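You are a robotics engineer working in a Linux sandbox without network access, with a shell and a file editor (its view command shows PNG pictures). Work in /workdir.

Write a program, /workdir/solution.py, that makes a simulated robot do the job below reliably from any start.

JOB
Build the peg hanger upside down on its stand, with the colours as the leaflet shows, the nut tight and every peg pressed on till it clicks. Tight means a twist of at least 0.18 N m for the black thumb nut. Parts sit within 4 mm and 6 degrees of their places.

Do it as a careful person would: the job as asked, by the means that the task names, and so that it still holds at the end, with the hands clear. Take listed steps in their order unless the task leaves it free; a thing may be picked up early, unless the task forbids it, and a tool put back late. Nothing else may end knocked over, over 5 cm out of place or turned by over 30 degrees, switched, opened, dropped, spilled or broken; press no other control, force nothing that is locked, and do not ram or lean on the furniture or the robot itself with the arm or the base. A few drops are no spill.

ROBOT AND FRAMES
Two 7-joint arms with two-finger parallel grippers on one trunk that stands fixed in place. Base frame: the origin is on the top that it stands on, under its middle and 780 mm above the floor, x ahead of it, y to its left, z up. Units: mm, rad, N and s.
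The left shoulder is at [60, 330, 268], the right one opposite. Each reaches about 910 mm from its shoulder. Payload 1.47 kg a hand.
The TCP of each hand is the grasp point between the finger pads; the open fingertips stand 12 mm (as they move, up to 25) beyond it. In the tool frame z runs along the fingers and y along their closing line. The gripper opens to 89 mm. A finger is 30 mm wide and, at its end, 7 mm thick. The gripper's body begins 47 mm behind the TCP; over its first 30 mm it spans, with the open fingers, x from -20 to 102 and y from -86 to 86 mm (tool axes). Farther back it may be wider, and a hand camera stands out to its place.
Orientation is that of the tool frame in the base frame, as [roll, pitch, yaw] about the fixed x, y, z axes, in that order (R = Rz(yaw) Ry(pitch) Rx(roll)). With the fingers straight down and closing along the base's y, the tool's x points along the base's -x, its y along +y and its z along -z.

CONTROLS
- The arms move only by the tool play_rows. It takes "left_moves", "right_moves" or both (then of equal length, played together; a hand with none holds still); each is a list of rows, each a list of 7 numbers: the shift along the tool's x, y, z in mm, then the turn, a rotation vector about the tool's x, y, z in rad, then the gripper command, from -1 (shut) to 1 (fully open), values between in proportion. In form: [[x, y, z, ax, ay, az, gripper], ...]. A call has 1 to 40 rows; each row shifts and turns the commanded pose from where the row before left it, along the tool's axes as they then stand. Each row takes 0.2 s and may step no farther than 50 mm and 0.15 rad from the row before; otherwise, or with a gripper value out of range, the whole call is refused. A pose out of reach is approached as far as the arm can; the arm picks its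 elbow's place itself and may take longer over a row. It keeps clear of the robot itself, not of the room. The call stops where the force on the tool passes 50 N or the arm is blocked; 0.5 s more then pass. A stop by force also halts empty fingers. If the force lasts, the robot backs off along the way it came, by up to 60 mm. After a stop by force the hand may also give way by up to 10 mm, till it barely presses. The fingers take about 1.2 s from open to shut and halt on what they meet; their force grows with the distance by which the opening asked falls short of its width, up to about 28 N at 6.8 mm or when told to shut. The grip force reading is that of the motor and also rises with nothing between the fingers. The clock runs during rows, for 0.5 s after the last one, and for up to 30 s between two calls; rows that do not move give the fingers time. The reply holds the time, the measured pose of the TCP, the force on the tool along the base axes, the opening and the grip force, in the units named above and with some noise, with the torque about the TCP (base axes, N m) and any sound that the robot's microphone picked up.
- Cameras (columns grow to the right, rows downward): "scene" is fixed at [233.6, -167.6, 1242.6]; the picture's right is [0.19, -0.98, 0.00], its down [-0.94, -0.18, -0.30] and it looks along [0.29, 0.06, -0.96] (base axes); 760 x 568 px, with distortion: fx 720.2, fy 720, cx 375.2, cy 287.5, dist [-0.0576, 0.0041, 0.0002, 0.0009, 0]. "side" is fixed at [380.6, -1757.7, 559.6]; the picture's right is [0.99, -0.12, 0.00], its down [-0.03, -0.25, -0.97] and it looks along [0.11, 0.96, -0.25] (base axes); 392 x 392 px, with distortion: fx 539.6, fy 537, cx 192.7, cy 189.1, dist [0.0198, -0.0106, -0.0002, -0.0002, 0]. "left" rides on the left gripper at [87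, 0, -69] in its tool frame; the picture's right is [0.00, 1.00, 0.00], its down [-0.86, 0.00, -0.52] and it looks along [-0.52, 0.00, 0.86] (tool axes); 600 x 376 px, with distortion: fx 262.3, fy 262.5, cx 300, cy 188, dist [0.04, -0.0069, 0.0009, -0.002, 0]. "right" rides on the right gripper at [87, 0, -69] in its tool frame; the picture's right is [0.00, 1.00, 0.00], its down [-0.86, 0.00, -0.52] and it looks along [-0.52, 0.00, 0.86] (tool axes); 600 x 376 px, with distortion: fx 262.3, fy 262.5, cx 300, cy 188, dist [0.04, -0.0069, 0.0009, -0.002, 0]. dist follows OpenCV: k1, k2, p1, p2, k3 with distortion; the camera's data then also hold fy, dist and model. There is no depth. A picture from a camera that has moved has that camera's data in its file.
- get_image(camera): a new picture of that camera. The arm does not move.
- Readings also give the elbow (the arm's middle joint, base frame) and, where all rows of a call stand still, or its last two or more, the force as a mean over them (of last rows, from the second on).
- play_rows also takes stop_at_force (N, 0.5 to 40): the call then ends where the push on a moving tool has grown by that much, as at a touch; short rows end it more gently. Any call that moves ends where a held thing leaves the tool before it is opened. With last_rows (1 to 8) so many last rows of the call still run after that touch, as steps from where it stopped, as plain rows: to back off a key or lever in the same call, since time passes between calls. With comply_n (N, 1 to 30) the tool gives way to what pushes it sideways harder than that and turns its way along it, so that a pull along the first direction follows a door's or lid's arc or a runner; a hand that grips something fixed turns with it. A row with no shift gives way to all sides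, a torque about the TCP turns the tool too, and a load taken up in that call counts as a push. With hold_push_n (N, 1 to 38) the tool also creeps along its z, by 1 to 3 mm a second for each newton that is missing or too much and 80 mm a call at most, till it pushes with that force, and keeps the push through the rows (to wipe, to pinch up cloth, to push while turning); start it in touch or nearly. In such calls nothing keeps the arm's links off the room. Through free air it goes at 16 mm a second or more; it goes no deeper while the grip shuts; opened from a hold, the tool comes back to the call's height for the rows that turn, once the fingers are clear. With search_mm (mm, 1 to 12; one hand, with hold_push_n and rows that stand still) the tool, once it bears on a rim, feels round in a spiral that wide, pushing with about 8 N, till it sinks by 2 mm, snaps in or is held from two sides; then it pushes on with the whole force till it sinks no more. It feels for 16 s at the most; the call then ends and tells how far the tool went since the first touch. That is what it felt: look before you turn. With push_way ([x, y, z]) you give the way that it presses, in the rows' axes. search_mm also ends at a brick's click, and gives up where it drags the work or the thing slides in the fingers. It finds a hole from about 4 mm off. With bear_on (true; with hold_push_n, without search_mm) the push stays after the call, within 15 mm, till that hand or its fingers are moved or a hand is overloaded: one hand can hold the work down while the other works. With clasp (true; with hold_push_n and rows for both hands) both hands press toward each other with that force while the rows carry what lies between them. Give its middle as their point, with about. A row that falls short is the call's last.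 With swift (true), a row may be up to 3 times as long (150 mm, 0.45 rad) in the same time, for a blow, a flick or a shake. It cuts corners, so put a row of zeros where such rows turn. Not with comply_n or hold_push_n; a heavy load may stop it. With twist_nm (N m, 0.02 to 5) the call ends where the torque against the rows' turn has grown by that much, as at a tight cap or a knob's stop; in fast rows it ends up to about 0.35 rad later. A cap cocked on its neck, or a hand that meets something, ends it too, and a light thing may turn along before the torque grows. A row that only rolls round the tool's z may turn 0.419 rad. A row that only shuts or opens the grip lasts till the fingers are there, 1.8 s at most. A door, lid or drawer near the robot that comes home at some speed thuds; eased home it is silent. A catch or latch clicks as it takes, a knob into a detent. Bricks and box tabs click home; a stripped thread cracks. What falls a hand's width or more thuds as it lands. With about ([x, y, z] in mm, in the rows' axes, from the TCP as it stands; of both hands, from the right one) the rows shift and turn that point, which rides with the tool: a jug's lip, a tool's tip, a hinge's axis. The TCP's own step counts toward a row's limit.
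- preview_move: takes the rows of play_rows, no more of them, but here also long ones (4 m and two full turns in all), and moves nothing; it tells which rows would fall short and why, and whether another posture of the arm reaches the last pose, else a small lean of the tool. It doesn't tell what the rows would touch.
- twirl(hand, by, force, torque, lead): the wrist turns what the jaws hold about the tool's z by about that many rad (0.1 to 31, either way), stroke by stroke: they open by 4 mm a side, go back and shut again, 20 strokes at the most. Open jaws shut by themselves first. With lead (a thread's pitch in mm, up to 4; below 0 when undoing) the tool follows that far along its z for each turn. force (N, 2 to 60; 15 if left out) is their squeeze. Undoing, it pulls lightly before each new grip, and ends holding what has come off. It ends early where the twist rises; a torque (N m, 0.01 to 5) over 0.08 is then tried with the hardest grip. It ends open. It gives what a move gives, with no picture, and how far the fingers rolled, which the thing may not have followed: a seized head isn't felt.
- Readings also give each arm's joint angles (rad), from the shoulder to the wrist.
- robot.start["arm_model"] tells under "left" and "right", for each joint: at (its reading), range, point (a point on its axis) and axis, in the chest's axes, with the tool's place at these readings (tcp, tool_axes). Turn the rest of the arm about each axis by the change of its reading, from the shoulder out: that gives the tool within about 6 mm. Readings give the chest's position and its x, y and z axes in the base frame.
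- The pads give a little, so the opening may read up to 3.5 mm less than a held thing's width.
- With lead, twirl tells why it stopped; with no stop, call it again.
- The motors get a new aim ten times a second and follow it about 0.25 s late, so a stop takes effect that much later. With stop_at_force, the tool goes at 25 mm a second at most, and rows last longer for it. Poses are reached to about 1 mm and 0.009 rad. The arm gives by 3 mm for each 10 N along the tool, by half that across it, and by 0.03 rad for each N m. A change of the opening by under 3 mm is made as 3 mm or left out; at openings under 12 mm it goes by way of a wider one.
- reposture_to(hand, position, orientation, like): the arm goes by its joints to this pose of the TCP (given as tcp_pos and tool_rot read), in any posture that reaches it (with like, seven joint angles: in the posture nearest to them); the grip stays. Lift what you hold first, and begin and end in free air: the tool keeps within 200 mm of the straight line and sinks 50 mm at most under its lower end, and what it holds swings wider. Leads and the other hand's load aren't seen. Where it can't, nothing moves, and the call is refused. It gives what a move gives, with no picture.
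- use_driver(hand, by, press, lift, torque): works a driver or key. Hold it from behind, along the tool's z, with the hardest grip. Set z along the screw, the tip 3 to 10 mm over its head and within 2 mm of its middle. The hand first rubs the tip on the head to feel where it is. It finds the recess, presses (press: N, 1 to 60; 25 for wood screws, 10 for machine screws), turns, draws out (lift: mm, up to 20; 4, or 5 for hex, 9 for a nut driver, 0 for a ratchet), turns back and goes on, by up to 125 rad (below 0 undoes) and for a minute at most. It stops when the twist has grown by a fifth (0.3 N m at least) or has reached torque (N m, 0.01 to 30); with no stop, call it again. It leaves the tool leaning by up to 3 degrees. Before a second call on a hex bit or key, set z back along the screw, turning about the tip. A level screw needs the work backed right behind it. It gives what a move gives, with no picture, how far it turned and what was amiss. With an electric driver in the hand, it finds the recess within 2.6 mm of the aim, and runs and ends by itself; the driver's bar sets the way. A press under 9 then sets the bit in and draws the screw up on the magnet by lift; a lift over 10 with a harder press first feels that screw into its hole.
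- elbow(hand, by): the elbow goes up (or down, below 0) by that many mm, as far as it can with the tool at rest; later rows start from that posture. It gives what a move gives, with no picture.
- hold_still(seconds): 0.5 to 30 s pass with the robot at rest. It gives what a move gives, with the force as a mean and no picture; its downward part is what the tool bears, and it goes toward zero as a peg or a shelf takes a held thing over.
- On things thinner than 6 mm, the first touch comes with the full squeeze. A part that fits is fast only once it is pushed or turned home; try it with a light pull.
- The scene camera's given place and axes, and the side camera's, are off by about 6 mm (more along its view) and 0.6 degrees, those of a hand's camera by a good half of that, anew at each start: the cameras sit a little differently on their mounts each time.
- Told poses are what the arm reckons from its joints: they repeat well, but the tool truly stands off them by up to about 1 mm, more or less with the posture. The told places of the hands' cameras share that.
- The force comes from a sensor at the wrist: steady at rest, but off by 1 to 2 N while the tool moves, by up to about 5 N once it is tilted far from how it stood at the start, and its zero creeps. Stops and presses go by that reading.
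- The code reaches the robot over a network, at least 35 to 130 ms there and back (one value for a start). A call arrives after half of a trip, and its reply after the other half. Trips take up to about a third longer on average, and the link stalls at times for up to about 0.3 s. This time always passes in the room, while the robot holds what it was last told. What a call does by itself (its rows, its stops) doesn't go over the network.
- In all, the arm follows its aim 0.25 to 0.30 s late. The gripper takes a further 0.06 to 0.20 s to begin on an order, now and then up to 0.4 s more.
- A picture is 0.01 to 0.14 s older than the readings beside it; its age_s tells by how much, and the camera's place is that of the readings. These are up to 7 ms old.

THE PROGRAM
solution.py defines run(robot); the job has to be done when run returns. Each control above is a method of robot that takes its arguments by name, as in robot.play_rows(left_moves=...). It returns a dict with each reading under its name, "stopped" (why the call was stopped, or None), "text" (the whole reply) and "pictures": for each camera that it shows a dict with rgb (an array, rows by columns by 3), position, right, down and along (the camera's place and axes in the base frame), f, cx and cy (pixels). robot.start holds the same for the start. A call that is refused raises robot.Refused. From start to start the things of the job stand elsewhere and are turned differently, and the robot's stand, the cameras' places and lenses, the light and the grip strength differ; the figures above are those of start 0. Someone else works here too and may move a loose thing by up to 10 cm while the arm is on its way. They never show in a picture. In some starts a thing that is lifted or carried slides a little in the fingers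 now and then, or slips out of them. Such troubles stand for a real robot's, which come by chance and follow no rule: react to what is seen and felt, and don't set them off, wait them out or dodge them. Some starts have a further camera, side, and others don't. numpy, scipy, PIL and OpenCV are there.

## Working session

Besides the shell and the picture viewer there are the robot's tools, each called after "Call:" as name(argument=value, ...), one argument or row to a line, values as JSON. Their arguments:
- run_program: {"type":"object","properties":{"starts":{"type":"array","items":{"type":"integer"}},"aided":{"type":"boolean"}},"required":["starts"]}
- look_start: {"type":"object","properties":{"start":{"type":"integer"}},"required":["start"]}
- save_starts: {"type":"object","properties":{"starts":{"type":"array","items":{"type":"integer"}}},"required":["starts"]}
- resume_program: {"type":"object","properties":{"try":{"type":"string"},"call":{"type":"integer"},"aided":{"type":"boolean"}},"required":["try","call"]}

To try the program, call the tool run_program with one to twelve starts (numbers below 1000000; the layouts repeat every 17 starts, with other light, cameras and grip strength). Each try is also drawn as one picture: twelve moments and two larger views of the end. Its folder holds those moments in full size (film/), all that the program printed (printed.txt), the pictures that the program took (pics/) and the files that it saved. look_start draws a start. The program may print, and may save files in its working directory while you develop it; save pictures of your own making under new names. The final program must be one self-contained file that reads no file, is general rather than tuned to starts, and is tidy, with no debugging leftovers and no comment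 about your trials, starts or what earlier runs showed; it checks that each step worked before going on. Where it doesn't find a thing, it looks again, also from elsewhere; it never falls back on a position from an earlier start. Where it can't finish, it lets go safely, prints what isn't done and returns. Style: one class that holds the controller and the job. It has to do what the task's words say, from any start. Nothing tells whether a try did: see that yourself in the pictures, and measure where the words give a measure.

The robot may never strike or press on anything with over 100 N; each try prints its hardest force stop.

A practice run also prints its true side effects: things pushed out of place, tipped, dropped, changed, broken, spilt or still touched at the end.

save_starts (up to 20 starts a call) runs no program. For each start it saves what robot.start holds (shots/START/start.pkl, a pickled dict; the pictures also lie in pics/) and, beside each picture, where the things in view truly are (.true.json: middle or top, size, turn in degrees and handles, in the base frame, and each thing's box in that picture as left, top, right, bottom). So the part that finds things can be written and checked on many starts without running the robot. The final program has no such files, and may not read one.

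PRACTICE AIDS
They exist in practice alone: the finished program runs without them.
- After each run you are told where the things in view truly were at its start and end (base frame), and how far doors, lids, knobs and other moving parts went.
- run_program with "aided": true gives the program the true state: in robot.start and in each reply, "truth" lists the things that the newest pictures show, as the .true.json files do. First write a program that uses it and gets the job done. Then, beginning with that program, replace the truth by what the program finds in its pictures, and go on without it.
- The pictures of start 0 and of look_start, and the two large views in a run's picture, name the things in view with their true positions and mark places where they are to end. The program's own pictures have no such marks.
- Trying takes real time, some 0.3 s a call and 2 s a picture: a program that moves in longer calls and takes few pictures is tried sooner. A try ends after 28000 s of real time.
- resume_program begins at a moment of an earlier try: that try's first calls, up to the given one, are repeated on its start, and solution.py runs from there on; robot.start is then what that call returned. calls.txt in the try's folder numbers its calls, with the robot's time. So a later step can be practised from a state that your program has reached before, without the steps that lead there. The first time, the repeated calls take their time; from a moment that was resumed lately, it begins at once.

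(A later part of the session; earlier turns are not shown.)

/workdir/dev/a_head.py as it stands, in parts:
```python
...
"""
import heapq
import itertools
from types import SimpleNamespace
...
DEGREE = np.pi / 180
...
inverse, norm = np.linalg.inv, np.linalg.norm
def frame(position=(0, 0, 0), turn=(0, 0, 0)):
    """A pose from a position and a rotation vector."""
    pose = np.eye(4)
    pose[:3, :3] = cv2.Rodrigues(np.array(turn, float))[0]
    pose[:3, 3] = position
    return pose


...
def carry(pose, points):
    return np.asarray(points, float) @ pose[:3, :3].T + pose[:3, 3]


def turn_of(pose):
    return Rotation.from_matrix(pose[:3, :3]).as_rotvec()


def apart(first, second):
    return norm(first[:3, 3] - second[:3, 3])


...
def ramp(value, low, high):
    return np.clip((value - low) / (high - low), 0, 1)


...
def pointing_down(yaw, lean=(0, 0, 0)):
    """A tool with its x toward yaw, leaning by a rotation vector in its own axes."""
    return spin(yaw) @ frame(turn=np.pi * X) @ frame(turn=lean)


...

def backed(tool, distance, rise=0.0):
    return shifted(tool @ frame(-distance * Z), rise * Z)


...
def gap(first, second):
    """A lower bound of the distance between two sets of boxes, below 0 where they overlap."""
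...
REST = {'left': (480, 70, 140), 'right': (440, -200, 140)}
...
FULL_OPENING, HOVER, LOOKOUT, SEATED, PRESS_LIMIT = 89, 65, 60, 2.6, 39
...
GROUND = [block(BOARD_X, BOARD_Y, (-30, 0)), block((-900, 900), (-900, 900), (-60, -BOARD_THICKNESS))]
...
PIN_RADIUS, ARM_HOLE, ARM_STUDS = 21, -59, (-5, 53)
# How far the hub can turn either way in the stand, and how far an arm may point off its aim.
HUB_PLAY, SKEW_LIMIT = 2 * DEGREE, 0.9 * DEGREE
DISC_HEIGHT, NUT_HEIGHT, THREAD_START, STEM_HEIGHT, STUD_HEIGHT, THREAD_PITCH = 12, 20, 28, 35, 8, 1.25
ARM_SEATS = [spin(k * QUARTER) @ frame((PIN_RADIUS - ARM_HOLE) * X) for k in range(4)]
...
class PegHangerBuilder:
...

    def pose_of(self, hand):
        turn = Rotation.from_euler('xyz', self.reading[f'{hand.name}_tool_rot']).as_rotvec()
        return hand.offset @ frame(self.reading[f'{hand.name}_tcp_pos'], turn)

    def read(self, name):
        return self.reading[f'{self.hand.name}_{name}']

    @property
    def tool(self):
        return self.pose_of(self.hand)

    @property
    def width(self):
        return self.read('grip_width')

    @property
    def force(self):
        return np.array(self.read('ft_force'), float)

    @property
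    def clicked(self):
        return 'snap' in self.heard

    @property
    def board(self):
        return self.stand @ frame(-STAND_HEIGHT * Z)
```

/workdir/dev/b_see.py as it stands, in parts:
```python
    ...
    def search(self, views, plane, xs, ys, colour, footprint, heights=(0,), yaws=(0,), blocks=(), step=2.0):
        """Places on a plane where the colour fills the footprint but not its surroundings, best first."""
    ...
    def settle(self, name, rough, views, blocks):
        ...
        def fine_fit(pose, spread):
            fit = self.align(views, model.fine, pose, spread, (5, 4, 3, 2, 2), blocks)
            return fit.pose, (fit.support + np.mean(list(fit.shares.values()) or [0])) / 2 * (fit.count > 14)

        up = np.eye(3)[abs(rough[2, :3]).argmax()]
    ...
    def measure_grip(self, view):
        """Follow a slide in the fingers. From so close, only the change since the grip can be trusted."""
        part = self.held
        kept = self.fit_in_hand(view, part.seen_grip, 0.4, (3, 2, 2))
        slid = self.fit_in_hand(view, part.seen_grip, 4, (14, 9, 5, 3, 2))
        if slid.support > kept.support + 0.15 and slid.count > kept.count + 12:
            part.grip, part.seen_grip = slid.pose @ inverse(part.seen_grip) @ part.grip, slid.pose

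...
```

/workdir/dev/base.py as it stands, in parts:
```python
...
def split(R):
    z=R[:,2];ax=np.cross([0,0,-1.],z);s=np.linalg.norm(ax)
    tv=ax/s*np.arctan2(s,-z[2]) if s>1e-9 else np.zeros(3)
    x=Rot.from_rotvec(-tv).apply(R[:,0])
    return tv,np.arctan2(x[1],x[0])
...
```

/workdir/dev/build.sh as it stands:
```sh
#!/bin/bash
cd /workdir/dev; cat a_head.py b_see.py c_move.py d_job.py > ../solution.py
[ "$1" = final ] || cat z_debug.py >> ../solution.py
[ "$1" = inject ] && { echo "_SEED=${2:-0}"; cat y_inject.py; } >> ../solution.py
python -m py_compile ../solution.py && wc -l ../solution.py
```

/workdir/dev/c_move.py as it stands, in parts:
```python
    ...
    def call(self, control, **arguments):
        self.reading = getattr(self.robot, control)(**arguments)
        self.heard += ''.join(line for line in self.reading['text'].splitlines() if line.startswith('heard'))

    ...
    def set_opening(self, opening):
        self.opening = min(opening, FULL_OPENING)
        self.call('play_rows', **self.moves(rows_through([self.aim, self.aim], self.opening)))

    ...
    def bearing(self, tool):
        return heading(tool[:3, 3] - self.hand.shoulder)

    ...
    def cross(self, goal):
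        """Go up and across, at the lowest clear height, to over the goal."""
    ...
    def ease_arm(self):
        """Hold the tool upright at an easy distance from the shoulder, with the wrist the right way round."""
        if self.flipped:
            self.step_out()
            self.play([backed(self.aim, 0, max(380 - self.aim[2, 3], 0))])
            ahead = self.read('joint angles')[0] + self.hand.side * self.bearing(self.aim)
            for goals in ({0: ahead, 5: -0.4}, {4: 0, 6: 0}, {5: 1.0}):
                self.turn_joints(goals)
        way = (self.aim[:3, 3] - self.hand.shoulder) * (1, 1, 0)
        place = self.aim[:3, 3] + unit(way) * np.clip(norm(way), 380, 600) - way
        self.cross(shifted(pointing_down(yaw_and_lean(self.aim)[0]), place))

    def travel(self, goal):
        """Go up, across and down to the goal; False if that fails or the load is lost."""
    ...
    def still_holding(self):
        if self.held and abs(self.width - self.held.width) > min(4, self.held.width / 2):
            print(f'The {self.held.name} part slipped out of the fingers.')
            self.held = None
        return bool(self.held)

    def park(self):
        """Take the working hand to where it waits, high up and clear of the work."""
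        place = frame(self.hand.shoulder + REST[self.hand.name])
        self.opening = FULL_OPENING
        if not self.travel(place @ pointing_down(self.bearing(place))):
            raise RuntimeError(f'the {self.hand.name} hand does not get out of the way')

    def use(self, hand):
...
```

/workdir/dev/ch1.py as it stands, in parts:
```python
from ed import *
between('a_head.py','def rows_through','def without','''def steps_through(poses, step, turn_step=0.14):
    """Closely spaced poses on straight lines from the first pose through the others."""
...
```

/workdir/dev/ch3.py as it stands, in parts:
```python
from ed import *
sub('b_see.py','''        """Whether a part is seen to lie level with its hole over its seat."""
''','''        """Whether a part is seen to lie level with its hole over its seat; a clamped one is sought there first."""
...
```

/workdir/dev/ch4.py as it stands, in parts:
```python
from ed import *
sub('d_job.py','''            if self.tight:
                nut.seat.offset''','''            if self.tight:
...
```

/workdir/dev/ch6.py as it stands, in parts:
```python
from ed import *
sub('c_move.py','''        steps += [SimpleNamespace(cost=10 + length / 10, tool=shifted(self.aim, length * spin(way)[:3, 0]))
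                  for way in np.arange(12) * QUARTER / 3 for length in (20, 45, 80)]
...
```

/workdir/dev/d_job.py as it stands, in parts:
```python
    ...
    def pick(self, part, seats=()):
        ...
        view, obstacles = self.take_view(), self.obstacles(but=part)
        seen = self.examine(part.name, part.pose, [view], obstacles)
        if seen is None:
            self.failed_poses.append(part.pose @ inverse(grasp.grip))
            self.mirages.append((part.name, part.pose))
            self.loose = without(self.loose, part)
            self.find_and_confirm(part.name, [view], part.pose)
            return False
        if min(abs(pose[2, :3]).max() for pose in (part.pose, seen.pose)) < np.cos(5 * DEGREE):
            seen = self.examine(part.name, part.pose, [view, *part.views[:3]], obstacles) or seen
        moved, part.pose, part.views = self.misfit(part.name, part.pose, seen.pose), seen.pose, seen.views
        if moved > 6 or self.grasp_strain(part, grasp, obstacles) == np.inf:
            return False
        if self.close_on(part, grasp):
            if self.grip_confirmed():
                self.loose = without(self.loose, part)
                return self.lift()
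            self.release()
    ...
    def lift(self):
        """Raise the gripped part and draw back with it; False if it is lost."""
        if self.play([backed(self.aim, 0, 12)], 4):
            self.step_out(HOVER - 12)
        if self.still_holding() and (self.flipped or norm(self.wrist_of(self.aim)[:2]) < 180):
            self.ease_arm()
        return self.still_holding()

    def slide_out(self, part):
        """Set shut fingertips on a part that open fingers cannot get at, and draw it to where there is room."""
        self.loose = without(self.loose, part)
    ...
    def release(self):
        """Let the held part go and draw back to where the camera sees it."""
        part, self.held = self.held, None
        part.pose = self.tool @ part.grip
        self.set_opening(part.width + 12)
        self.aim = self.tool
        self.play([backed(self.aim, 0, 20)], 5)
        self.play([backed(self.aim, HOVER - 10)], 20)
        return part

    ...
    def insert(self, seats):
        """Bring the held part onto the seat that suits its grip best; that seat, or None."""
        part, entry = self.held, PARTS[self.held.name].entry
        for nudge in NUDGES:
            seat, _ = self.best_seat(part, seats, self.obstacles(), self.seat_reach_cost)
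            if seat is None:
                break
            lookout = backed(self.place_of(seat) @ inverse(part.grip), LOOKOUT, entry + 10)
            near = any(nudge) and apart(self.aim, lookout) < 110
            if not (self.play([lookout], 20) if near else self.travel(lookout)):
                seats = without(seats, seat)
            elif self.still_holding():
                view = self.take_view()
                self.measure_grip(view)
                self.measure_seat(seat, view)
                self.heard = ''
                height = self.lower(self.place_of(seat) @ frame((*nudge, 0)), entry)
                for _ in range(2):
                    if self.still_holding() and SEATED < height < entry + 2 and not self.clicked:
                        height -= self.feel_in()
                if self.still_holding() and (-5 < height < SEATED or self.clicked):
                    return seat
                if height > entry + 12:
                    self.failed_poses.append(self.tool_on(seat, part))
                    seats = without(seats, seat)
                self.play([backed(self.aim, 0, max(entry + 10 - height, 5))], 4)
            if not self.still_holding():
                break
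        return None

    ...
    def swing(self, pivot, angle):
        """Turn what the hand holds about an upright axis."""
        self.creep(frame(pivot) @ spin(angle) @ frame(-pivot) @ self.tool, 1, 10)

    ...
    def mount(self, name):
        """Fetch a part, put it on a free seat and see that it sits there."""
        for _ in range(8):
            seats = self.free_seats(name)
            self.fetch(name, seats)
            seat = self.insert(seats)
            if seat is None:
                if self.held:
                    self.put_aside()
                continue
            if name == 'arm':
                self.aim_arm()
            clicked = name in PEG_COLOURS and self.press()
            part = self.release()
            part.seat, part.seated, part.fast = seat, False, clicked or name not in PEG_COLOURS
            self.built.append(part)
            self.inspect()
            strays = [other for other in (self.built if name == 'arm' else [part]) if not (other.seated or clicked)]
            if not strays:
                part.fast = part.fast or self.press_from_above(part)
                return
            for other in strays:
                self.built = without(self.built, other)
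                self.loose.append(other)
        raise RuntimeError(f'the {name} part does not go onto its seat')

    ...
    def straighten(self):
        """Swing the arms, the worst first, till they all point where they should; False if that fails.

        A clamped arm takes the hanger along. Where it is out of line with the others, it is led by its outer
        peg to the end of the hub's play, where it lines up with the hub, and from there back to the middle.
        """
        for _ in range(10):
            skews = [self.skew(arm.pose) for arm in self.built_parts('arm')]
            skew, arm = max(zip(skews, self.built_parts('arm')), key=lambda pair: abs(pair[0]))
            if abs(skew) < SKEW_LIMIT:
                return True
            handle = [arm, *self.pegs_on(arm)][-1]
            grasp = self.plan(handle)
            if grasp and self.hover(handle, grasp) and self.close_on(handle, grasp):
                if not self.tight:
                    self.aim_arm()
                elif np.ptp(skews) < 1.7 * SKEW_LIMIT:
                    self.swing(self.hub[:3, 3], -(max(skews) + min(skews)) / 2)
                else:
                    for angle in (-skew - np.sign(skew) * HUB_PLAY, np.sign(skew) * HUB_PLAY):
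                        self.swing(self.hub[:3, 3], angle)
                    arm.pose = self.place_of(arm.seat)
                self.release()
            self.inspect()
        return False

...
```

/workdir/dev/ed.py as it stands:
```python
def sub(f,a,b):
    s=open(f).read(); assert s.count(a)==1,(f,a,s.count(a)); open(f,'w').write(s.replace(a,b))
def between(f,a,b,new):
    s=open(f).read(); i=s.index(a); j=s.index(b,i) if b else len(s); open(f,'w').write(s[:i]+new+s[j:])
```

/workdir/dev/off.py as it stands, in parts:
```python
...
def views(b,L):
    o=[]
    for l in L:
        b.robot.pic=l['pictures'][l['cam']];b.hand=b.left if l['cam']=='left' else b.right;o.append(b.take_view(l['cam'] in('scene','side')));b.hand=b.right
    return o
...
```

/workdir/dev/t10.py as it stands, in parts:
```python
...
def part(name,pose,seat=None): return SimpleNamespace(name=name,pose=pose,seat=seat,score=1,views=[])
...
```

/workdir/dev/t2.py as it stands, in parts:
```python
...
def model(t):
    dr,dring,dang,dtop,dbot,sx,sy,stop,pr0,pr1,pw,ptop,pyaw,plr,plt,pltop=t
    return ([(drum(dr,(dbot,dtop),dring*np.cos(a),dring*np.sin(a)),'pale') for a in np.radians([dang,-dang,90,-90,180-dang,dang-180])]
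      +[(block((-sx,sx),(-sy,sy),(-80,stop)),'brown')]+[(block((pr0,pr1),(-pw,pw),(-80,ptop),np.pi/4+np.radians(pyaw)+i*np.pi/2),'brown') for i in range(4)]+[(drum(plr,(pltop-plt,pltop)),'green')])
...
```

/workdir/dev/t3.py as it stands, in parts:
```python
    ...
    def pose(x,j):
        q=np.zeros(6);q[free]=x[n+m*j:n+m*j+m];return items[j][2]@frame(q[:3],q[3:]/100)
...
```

```bash
cd /workdir/runs; python - <<'E'
import glob,re
for d in sorted(glob.glob('03[0-9]_*')+glob.glob('02[5-9]_*')):
    try: L=open(d+'/trace.txt').read().split('\n')
    except: continue
    last={};inpark=False;o=[];before=None
    for l in L:
        m=re.search(r'#(\d+) .* ([lr]) \[.* j (\S+) (\S+) (\S+) ',l)
        if m: last=(m[2],m[3],m[4],m[5],m[1])
        if '> park' in l: before=last
        if '< park' in l and last[0]=='r': o.append('%s->%s'%(' '.join(before[1:4]),' '.join(last[1:4])))
    print(d,' | '.join(o))
E
```

```text
025_start12 1.4 0.4 -0.9->0.8 0.3 -1.4 | 0.3 0.2 0.4->-0.2 0.1 -0.2
025_start13 -1.6 -0.4 2.1->-2.3 -0.3 1.7 | -3.0 0.6 2.4->-2.6 -0.1 2.1 | -2.2 -0.6 2.5->-2.4 -0.2 1.9 | -3.0 0.6 2.4->-2.6 -0.1 2.1 | -3.0 0.6 2.4->-2.6 -0.1 2.1 | -3.0 0.6 2.4->-2.6 -0.1 2.1
025_start15 1.3 0.3 -0.8->0.8 0.3 -1.6 | 0.7 0.4 0.0->0.0 0.1 -0.5 | 0.8 0.4 -0.1->0.2 0.1 -0.6 | 0.9 0.4 -0.2->0.3 0.1 -0.7 | 0.2 0.1 0.4->-0.3 0.1 -0.2 | 0.1 0.1 -0.2->-0.3 0.1 -0.2 | -0.3 -0.5 -0.3->-0.5 0.1 0.1 | 0.6 -0.4 0.3->0.7 0.2 -1.3
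025_start16 1.4 0.3 -0.8->0.8 0.3 -1.5 | 0.3 0.2 0.4->-0.2 0.1 -0.2 | 0.6 -0.1 0.3->0.4 0.1 -0.9
025_start5 1.2 0.3 -0.7->0.8 0.2 -1.3 | 0.3 0.2 0.4->-0.2 0.0 -0.2 | 0.6 0.2 0.0->0.0 0.1 -0.5
025_start9 1.4 0.3 -0.9->0.8 0.3 -1.5 | -2.0 -0.2 2.6->-2.5 -0.1 1.9 | -0.1 -0.3 -0.1->-0.9 0.1 0.5
026_start12 1.4 0.4 -0.9->0.8 0.3 -1.4 | 0.3 0.2 0.4->-0.2 0.1 -0.2 | 0.3 0.1 0.3->-0.2 0.1 -0.2
026_start13 -1.6 -0.4 2.1->-2.3 -0.3 1.7 | -2.0 -0.2 2.6->-2.5 -0.2 1.9 | -2.1 -0.5 2.7->-2.6 -0.1 2.1 | -2.3 0.4 2.6->-2.7 -0.1 2.2 | -2.2 -0.3 2.6->-2.5 -0.1 2.0 | -2.3 0.4 2.6->-2.7 -0.1 2.1 | -2.3 0.4 2.6->-2.7 -0.1 2.2 | -2.3 0.3 2.6->-2.7 -0.1 2.2 | -2.2 0.4 2.6->-2.7 -0.1 2.2 | -0.3 0.1 0.2->-2.7 -0.1 2.2
026_start15 1.4 0.3 -0.9->0.8 0.3 -1.5 | 0.3 0.2 0.3->-0.2 0.1 -0.2 | 0.1 0.2 0.6->-0.4 0.1 -0.0 | -2.3 -0.5 2.7->-2.6 -0.1 2.1 | -0.3 0.1 0.2->-2.6 -0.1 2.1
026_start16 1.4 0.3 -0.9->0.8 0.3 -1.5 | 0.3 0.2 0.4->-0.2 0.1 -0.2 | 0.6 0.1 -0.4->-0.2 0.1 -0.2
026_start5 1.2 0.3 -0.7->0.8 0.2 -1.3 | 0.3 0.2 0.4->-0.2 0.1 -0.2 | 1.2 0.2 -0.7->0.7 0.2 -1.3
026_start9 1.4 0.3 -0.9->0.8 0.3 -1.5 | -1.9 -0.2 2.5->-2.5 -0.1 1.9
027_start100 0.9 0.3 -0.3->0.4 0.1 -0.9 | 0.3 0.2 0.4->-0.2 0.1 -0.2
027_start101 1.2 0.2 -0.7->0.7 0.2 -1.3 | 0.3 0.2 0.3->-0.2 0.1 -0.2
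027_start102 1.3 0.3 -0.8->0.8 0.2 -1.4 | 2.8 -0.4 -2.0->2.0 -0.1 -2.4
027_start103 -0.0 -0.2 -1.0->0.1 0.1 -0.6
027_start104 1.0 0.3 -0.5->0.6 0.1 -1.1 | -2.0 -0.2 2.6->-2.5 -0.2 1.9
027_start105 1.2 0.3 -0.8->0.8 0.3 -1.5 | 0.7 0.2 -0.0->0.1 0.1 -0.6
027_start106 -1.6 -0.4 2.1->-2.3 -0.3 1.7 | 0.3 0.2 0.3->-0.2 0.1 -0.2
027_start107 1.3 0.3 -0.8->0.8 0.2 -1.4 | 0.3 0.2 0.3->-0.2 0.1 -0.2
027_start108 1.1 0.3 -0.6->0.7 0.2 -1.2 | -1.9 -0.2 2.5->-2.5 -0.1 1.9
027_start109 1.5 0.4 -1.0->0.8 0.2 -1.4 | 1.6 0.0 -1.0->0.8 0.2 -1.4
027_start110 1.2 0.3 -0.7->0.8 0.2 -1.3 | 0.3 0.2 0.4->-0.2 0.1 -0.2
027_start111 1.5 0.4 -1.0->0.3 0.1 -0.8 | -1.9 -0.2 2.5->-2.4 -0.2 1.9
031_start100 0.9 0.3 -0.4->0.5 0.1 -1.0 | 0.3 0.2 0.4->-0.2 0.1 -0.2
031_start103 0.9 0.2 -0.4->0.5 0.1 -1.1 | -1.9 -0.2 2.5->-2.4 -0.1 1.9
031_start109 1.5 0.3 -1.0->0.8 0.2 -1.4 | -2.0 -0.2 2.6->-2.4 -0.1 1.9
031_start112 1.4 0.4 -0.9->0.8 0.3 -1.4 | -2.0 -0.2 2.6->-2.5 -0.2 1.9
031_start113 0.9 0.3 -0.3->0.4 0.1 -0.8 | -2.0 -0.2 2.6->-2.5 -0.1 1.9
031_start114 0.7 0.2 -0.2->0.2 0.1 -0.7 | 0.3 0.2 0.4->-0.2 0.1 -0.2
031_start115 1.3 0.3 -0.8->0.9 0.3 -1.6 | -2.7 -0.8 2.5->-2.4 -0.2 1.8 | -0.3 0.1 0.1->-2.4 -0.2 1.8 | -0.3 0.1 0.1->-2.4 -0.2 1.8 | -0.2 0.1 0.1->-2.4 -0.2 1.8 | -0.2 0.1 0.1->-2.4 -0.2 1.8 | -0.2 0.1 0.1->-2.4 -0.2 1.7 | -0.3 0.1 0.1->-2.4 -0.2 1.8 | -0.2 0.1 0.1->-2.4 -0.2 1.8
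031_start116 1.4 0.3 -0.8->0.8 0.3 -1.5
031_start226 1.4 0.4 -0.9->0.8 0.2 -1.4 | -1.9 -0.2 2.5->-2.4 -0.2 1.9
031_start242 1.4 0.4 -0.9->0.8 0.2 -1.4 | 0.3 0.2 0.4->-0.2 0.1 -0.2
031_start254 1.4 0.3 -0.9->0.9 0.3 -1.6 | 0.3 0.2 0.4->-0.2 0.1 -0.2 | 0.2 0.1 -0.3->-0.2 0.1 -0.2 | 0.2 0.1 -0.3->-0.2 0.1 -0.2 | 0.4 0.1 -0.5->-0.2 0.1 -0.2 | 0.4 0.1 -0.6->-0.2 0.1 -0.2 | 0.4 0.1 -0.6->-0.2 0.1 -0.2 | 0.4 0.1 -0.6->-0.2 0.1 -0.2 | 0.4 0.1 -0.6->-0.2 0.1 -0.2 | 0.3 0.8 0.2->-0.2 0.1 -0.2
031_start258 1.1 0.2 -0.5->0.6 0.1 -1.1 | -2.0 -0.2 2.5->-2.4 -0.1 1.9 | -2.3 -0.9 2.6->-2.3 -0.3 1.7
032_start116 
033_start116 
034_start254 0.8 0.4 -0.4->0.3 0.1 -0.8 | -0.3 0.3 1.1->-0.8 0.1 0.4
035_start115 -2.0 -0.2 2.6->-2.5 -0.1 1.9
036_start116 1.3 0.3 -0.7->0.8 0.2 -1.4 | -2.0 -0.2 2.6->-2.5 -0.1 1.9 | -2.0 -0.2 2.6->-2.5 -0.2 1.9
036_start306 1.3 0.2 -0.7->0.8 0.2 -1.4 | 0.3 0.2 0.4->-0.2 0.1 -0.2
036_start307 1.2 0.4 -0.7->0.8 0.3 -1.5 | 0.7 0.2 -0.0->0.1 0.1 -0.6 | 0.3 0.2 0.3->-0.2 0.1 -0.2
036_start308 1.0 0.2 -0.4->0.6 0.1 -1.1 | -1.9 -0.2 2.5->-2.4 -0.1 1.9
036_start310 1.1 0.3 -0.5->0.6 0.1 -1.2 | 0.3 0.2 0.4->-0.2 0.1 -0.2
036_start311 1.4 0.4 -0.9->0.8 0.3 -1.4 | 0.3 0.2 0.4->-0.2 0.1 -0.2
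036_start312 1.2 0.3 -0.6->0.7 0.2 -1.3 | 0.3 0.2 0.3->-0.2 0.1 -0.2
036_start314 1.3 0.3 -0.8->0.8 0.3 -1.5 | 0.3 0.2 0.4->-0.2 0.1 -0.2
036_start315 1.1 0.3 -0.6->0.7 0.1 -1.2 | -2.0 -0.2 2.6->-2.5 -0.1 1.9
036_start316 0.8 0.2 -0.2->0.3 0.1 -0.7 | -1.9 -0.2 2.5->-2.4 -0.2 1.8
036_start317 1.4 0.4 -0.9->0.8 0.2 -1.4 | -1.9 -0.2 2.5->-2.4 -0.2 1.8
036_start318 1.4 0.4 -0.9->0.7 0.2 -1.3 | 0.3 0.2 0.4->-0.2 0.1 -0.2
```

```bash
cd /workdir/dev; for f in a_head b_see c_move d_job; do cp $f.py ${f}_v9.py; done; cd /workdir/runs; for d in 036_* 031_*; do echo -n "$d: "; awk '/> straighten/{n++} n==2' $d/trace.txt | grep -E "^ *(skews|= swing)" | sed -E 's/ stray.*hub / h/; s/TRUE.*//; s/= swing.*None/sw/; s/pic.*//; s/skews//' | tr -s ' ' | tr '\n' ' ' | cut -c1-600; echo; done
```

```text
036_start116:  sw 3.83   sw -2.00   [-0.2 0.6 -0.4 -0.3] h[-0.1 0.5]  

036_start306: 
036_start307:  sw 4.44   sw -2.00   [-0.2 0.4 0.4 -0. ] h[0.3 0.2]  

036_start308: 
036_start310:  sw 0.54   [-1.3 0.1 0.2 -0.8] h[-0.2 -0.2]   sw 0.54   [-0.7 0.7 0.8 -0.2] h[0.2 0.1]  

036_start311:  sw -3.84   sw 2.00   [-0.4 -0.1 -0.9 -0.1] h[-0. 0.8]   sw 0.52   [-0.3 0.1 -0.7 0. ] h[-0.3 0.5]  

036_start312:  sw -3.51   sw 2.00   [-1.5 -1. -0.2 -0.8] h[-0.7 0.3]   sw 0.85   [-1.2 -0.5 0.1 -0.5] h[-0.8 -0.2]   sw 0.52   [-1.2 -0.5 0.1 -0.4] h[-0.7 -0.1]   sw 0.53   [-1.1 -0.4 0.2 -0.4] h[-1. -0.2]   sw 0.47   [-1.1 -0.6 0.1 -0.5] h[-1.1 -0. ]   sw 0.51   [-1. -0.5 0.2 -0.4] h[-1.1 -0.2]   sw 0.41   [-1.3 -0.9 -0.2 -0.8] h[-1. -0.1]   sw 0.77   [-0.9 -0.5 0.2 -0.4] h[-1. -0.2]   sw 0.36   [-1.2 -0.8 -0.1 -0.8] h[-0.9 -0.3]   sw 0.69   [-1.2 -0.8 -0.1 -0.8] h[-1. -0.]  

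036_start314:  sw 3.91   sw -2.00   [-0.7 0.3 1.1 -0.6] h[-1.5 -0.9]   sw -3.14   sw 2.00   [-0.5 0.6 -0.2 -0.3] h[-1.6 -1.2]  

036_start315:  sw 0.62   [-0.8 0.3 0.7 0.7] h[-0. -0.5]  

036_start316:  sw 1.07   [-1. -0.2 0.1 0.3] h[-0.2 -0.5]   sw 0.35   [-1.2 -0.4 -0.1 0.1] h[-0.2 -0.5]   sw 0.58   [-1. -0. 0.2 0.4] h[-0.6 -0.4]   sw 0.28   [-1.1 -0.1 0.2 0.4] h[-0.7 -0.1]   sw 0.32   [-1.1 -0.1 0.2 0.4] h[-0.7 -0.1]   sw 0.35   [-0.8 0.4 0.6 0.7] h[-0.4 -0.3]  

036_start317:  sw 3.71   sw -2.00   [-0.2 0.7 -0.1 -0.5] h[-0.2 -0.1]  

036_start318:  sw 0.78   [-0. -0.3 -0.1 -0.6] h[ 0.1 -0.6]  

031_start100:  sw -2.96   sw 2.00   [-0.5 -0.4 0.1 -0.8] h[0.8 0.5]  

031_start103:  sw 3.45   sw -2.00   [-0.8 0.1 0.8 -0.1] h[0.8 0.2]  

031_start109: 
031_start112:  sw 3.90   sw -2.00   [-3.1 -1.1 -0.7 1.1] h[-1.2 0.1]   sw 5.15   sw -2.00   [1.9 0.6 1.1 2.8] h[-1.3 -0.7]   sw -4.79   sw 2.00   [-0.9 -2.2 -1.7 -0.5] h[-1.6 -0.8]   sw 4.19   sw -2.00   [ 0.5 0.9 -0.2 0.9] h[-2. -0.4]  

031_start113:  sw -3.27   sw 2.00   [-1. 0. 0.3 -0.8] h[-1.8 -0.6]   sw 2.97   sw -2.00   [-0. -0.2 -0. -0.9] h[-2.2 0.1]  

031_start114:  sw -3.16   sw 2.00   [-0.1 -0. 0.1 -0. ] h[0. 1.3]  

031_start115: 
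031_start116: 
031_start226:  sw -6.67   sw 2.00   [-0.8 0.1 1.9 0.1] h[-0. 0.]   sw -3.91   sw 2.00   [-0.6 0.4 0.3 0.3] h[-0.3 0.6]  

031_start242:  sw 2.96   sw -2.00   [ 0.4 -0.1 0.2 0.8] h[-0.4 0.1]  

031_start254: 
031_start258: 
```

```bash
cd /workdir/dev; python - <<'E'
from ed import *
# backlash
sub('a_head.py',"""# How far the hub can turn either way in the stand, and how far an arm may point off its aim.
HUB_PLAY, SKEW_LIMIT = 2 * DEGREE, 0.9 * DEGREE
""","""# How far the hub can turn either way in the stand, how far an arm may point off its aim, and how much of a
# swing is lost in the give of the hand and the peg.
HUB_PLAY, SKEW_LIMIT, BACKLASH = 2 * DEGREE, 0.9 * DEGREE, 0.35 * DEGREE
""")
sub('d_job.py',"""                    self.swing(self.hub[:3, 3], -(max(skews) + min(skews)) / 2)
""","""                    self.swing(self.hub[:3, 3], -(max(skews) + min(skews)) / 2 - np.sign(skew) * BACKLASH)
""")
# false slides
sub('b_see.py',"""        if slid.support > kept.support + 0.15 and slid.count > kept.count + 12:
""","""        clear = slid.support > 0.55 or slid.count > 50
        if clear and slid.support > kept.support + 0.15 and slid.count > kept.count + 12:
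""")
# near move
sub('d_job.py',"""            near = any(nudge) and apart(self.aim, lookout) < 110
""","""            near = any(nudge) and apart(self.aim, lookout) < 110 and norm(turn_of(inverse(self.aim) @ lookout)) < 0.8
""")
# sunk poses
sub('b_see.py',"""            return fit.pose, (fit.support + np.mean(list(fit.shares.values()) or [0])) / 2 * (fit.count > 14)
""","""            confirmed = (fit.support + np.mean(list(fit.shares.values()) or [0])) / 2 * (fit.count > 14)
            sunk = -gap(carry(fit.pose, model.blocks), carry(self.board, GROUND))
            return fit.pose, confirmed - 0.3 * ramp(sunk, 3.5, 6)
""")
sub('d_job.py',"[view, *part.views[:3]]","[view, *part.views[-3:]]")
sub('d_job.py',"""        part.pose = self.tool @ part.grip
        self.set_opening(part.width + 12)
""","""        part.pose, part.views = self.tool @ part.grip, []
        self.set_opening(part.width + 12)
""")
sub('d_job.py',"""        if min(abs(pose[2, :3]).max() for pose in (part.pose, seen.pose)) < np.cos(5 * DEGREE):
""","""        if propped(part.pose) or propped(seen.pose):
""")
sub('a_head.py','''def backed(tool,''','''def propped(pose):
    """Whether a part leans on something."""
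    return abs(pose[2, :3]).max() < np.cos(5 * DEGREE)


def backed(tool,''')
sub('d_job.py',"""            seat = self.insert(seats)
            if seat is None:
""","""            seat = None if name == 'nut' and propped(self.held.pose) else self.insert(seats)
            if seat is None:
""")
sub('d_job.py','''        """Fetch a part, put it on a free seat and see that it sits there."""
''','''        """Fetch a part, put it on a free seat and see that it sits there. A nut has to be gripped level."""
''')
# wound shoulder
sub('c_move.py','''    def park(self):
        """Take the working hand to where it waits, high up and clear of the work."""
        place = frame(self.hand.shoulder + REST[self.hand.name])
        self.opening = FULL_OPENING
        if not self.travel(place @ pointing_down(self.bearing(place))):
            raise RuntimeError(f'the {self.hand.name} hand does not get out of the way')
''','''    @property
    def rest(self):
        """Where the working hand waits, high up and clear of the work."""
        place = frame(self.hand.shoulder + REST[self.hand.name])
        return place @ pointing_down(self.bearing(place))

    def park(self):
        self.opening = FULL_OPENING
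        if not self.travel(self.rest):
            raise RuntimeError(f'the {self.hand.name} hand does not get out of the way')

    def unwind(self):
        """Close to the shoulder the first joint can swing half round, which leaves it no way toward the middle."""
        if self.hand.side * self.read('joint angles')[0] < -2 and self.cross(self.rest):
            first, _, third, *others = self.read('joint angles')
            with contextlib.suppress(self.robot.Refused):
                self.call('reposture_to', hand=self.hand.name, position=self.read('tcp_pos'),
                          orientation=self.read('tool_rot'), like=[first + third, 0, 0, *others])
            self.aim = self.tool
''')
sub('c_move.py','''        if self.flipped:
            self.ease_arm()

    def hands_for''','''        if self.flipped:
            self.ease_arm()
        self.unwind()

    def hands_for''')
sub('d_job.py','''            self.ease_arm()
        return self.still_holding()
''','''            self.ease_arm()
        if self.still_holding():
            self.unwind()
        return self.still_holding()
''')
sub('a_head.py','import heapq\n','import contextlib\nimport heapq\n')
E
python mk.py 036_start307 52
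```

```text
1794 ../solution.py
snapshots [52, 143, 171, 196, 253, 278, 304, 317, 347, 376, 406, 438, 467, 496, 526, 558, 590, 620]
resume at call 52
```

Call:
resume_program(
  try="036_start307",
  call=52,
  aided=true,
)

```text
start 307: the program ran to its end; ended at 1407 s after 569 calls; force stops 0; side effects: none; picture: runs/037_start307/film.png
truly, at the start (base frame, mm): grey hanger arm middle [529.0, -149.0, 19.0], turned -80.0 degrees; grey hanger arm middle [267.0, -314.0, 19.0], turned -45.0 degrees; grey hanger arm middle [339.0, -127.0, 19.0], turned 52.0 degrees; grey hanger arm middle [361.0, -255.0, 19.0], turned 45.0 degrees; green clamp disc middle [372.0, -328.0, 13.0], turned 96.0 degrees; black thumb nut middle [472.0, -292.0, 16.0], turned 24.0 degrees; yellow swivel peg middle [689.0, 32.0, 39.0], turned 45.0 degrees; yellow swivel peg middle [732.0, 74.0, 39.0], turned 44.0 degrees; yellow swivel peg middle [774.0, 116.0, 39.0], turned 44.0 degrees; yellow swivel peg middle [640.0, 82.0, 39.0], turned 45.0 degrees; blue swivel peg middle [683.0, 124.0, 39.0], turned 45.0 degrees; blue swivel peg middle [725.0, 166.0, 39.0], turned 44.0 degrees; blue swivel peg middle [590.0, 132.0, 39.0], turned 45.0 degrees; blue swivel peg middle [633.0, 174.0, 39.0], turned 45.0 degrees; red swivel peg middle [676.0, 216.0, 39.0], turned 44.0 degrees; spray nozzle middle [404.0, 641.0, 199.0], turned to 90.0 degrees (shut 0.0, open 90.0)
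truly, at the end (base frame, mm): grey hanger arm middle [571.0, -38.0, 99.0], turned 1.0 degrees; grey hanger arm middle [492.0, 43.0, 99.0], turned 89.0 degrees; grey hanger arm middle [411.0, -38.0, 99.0], turned -180.0 degrees; grey hanger arm middle [491.0, -118.0, 99.0], turned -90.0 degrees; green clamp disc middle [491.0, -39.0, 105.0], turned -51.0 degrees; black thumb nut middle [491.0, -38.0, 115.0], turned 170.0 degrees; yellow swivel peg middle [416.0, -38.0, 131.0], turned 0.0 degrees; yellow swivel peg middle [491.0, -113.0, 131.0], turned -91.0 degrees; yellow swivel peg middle [566.0, -38.0, 131.0], turned 1.0 degrees; yellow swivel peg middle [492.0, 38.0, 131.0], turned 90.0 degrees; blue swivel peg middle [358.0, -38.0, 131.0], turned 180.0 degrees; blue swivel peg middle [624.0, -37.0, 131.0], turned 1.0 degrees; blue swivel peg middle [490.0, -171.0, 131.0], turned -91.0 degrees; blue swivel peg middle [492.0, 96.0, 131.0], turned 90.0 degrees; red swivel peg middle [491.0, -38.0, 154.0], turned 45.0 degrees; spray head middle [418.0, 593.0, 111.0], turned -73.0 degrees
truly, parts that move: spray nozzle turns from 0 (shut) to 90 (open) degrees: 90 at the start, 90 to 90 on the way, 90 at the end
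The blue part slipped out of the fingers.
The peg hanger is built.
calls 583 pics 92 time 1406.5 cpu 37
```

```bash
cd /workdir/dev; python sm.py 037_start307 | cut -c1-1500;  awk '/#59 /,/#70 /' ../runs/037_start307/trace.txt | cut -c1-260; grep -c repos ../runs/037_start307/trace.txt
```

```text
== 037_start307 The blue part slipped out of the fingers. / The peg hanger is built. / calls 583 pics 92 time 1406.5 cpu 37
| arm@52: L5 f6 | arm@80: L7 f7 | arm@107: L4 f5 | arm@133: g(c61,p-10) nohub L-0 | disc@159: L21 f21 | nut@185: L5 f6 | straight@210: [-0.1 0.3 0.1 0.8] -[-0.2 0.2] T true-2 -2 -2 -2 h[0.0] | tighten@210: twistTrue | red@240: ~ L1 snap14 | yellow@269: L1 snap20 | yellow@298: L1 snap30 | yellow@330: L1 snap18 | yellow@359: L1 snap17 | blue@388: L1 snap24 | blue@418: thud2 STOP[#429  the held thing left the tool; the commanded ] TRAVELFAIL HUNT@429 L1 snap32 | blue@465: L4 f3 snap26 | blue@497: L1 snap20 | straight@527: [0.2 2.3 0.5 2.6] -[ 0.3 -1.1] [-1.7 0.3 -1.3 0.6] -[ 0.6 -0.8] [-0.2 0.6 -1.1 0.9] -[-0.3 -0.2] [0.1 1. 0.4 1.3] -[-0.2 -0.3] [-0.3 0.5 -0. 0.8] -[-0.3 -1.1] T true-1 0 0 1 h[-1.0] ~
     #59 play_ t149 r [256.8, -302.0, 40.2] F [0.1, -2.2, -0.5] w 14.1 j 2.3 0.2 -2.4 2.9 0.5 1.0 -2.9 
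   = grip_confirmed -> True fit(T(-30.0 -0.2 20.0 y-179.8 p-29 r0) 0.89 n70) pic 2 0.0s
     #61 play_ t150 r [256.5, -302.0, 52.1] F [-0.2, -2.1, -1.0] w 14.1 j 2.4 0.3 -2.4 2.9 0.6 1.0 -2.9 
     #62 play_ t152 r [273.9, -319.9, 99.2] F [-0.3, -2.0, -0.9] w 14.1 j 2.3 0.4 -2.5 2.7 0.5 1.2 -2.9 
     #63 play_ t158 r [501.7, -530.7, 407.3] F [0.1, 0.1, 0.1] w 14.1 j 0.8 0.3 -1.4 1.4 0.3 1.7 -0.2 
     #64 repos t160 r [501.5, -531.2, 407.2] F [0.1, -0.3, -0.1] w 14.1 j -0.4 0.1 -0.1 1.4 0.0 1.6 -0.0 
  < pick -> True  pic 2 0.4s
 < fetch -> None  pic 2 1.4s
 > insert [seatP(492.1 42.4 89.3 y89.6 t0.0)] call 64
    #65 play_ t165 r [492.5, 54.8, 192.8] F [-0.1, 2.4, 0.6] w 14.1 j 0.7 0.8 0.3 1.0 -0.5 1.8 2.5 
  = travel T(492.2 54.4 192.9 y-90.4 p28 r0) -> True  pic 2 0.0s
  = measure_grip . -> None 0.75 n59 0.75 n58 slid [ 0.4  0.  -0.8] now P(492.6 70.9 161.2 y89.9 t0.1)TRUE [493.0, 71.0, 172.0] y90.0 t0 d[0.4 0.1 0.8] pic 3 0.0s
  = measure_hub [.] -> True fit(P(491.6 -37.5 89.3 y89.6 t0.0) 0.95 n84) fit(P(491.7 -37.5 89.3 y89.6 t0.0) 0.80 n127) pic 3 0.0s
    #67 play_ t169 r [492.1, 26.2, 144.3] F [0.0, 2.5, 0.7] w 14.1 j 0.6 0.7 0.3 1.3 -0.5 1.6 2.6 
    #68 play_ t170 r [491.9, 26.5, 138.3] F [-0.1, 2.3, 1.0] w 14.1 j 0.6 0.7 0.3 1.3 -0.5 1.6 2.6 
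    #69 play_ t171 r [491.9, 26.8, 134.5] F [-0.1, 2.2, 0.9] w 14.1 j 0.6 0.7 0.3 1.3 -0.5 1.6 2.6 
    #70 play_ t173 r [492.3, 26.6, 130.6] F [-0.1, 2.5, 0.9] w 14.1 j 0.6 0.7 0.3 1.3 -0.5 1.5 2.6 
1
```

```bash
cd /workdir/dev; ./build.sh; awk 'length>120{print FILENAME": "FNR": "length}' a_head.py b_see.py c_move.py d_job.py
```

```text
1794 ../solution.py
c_move.py: 95: 121
```

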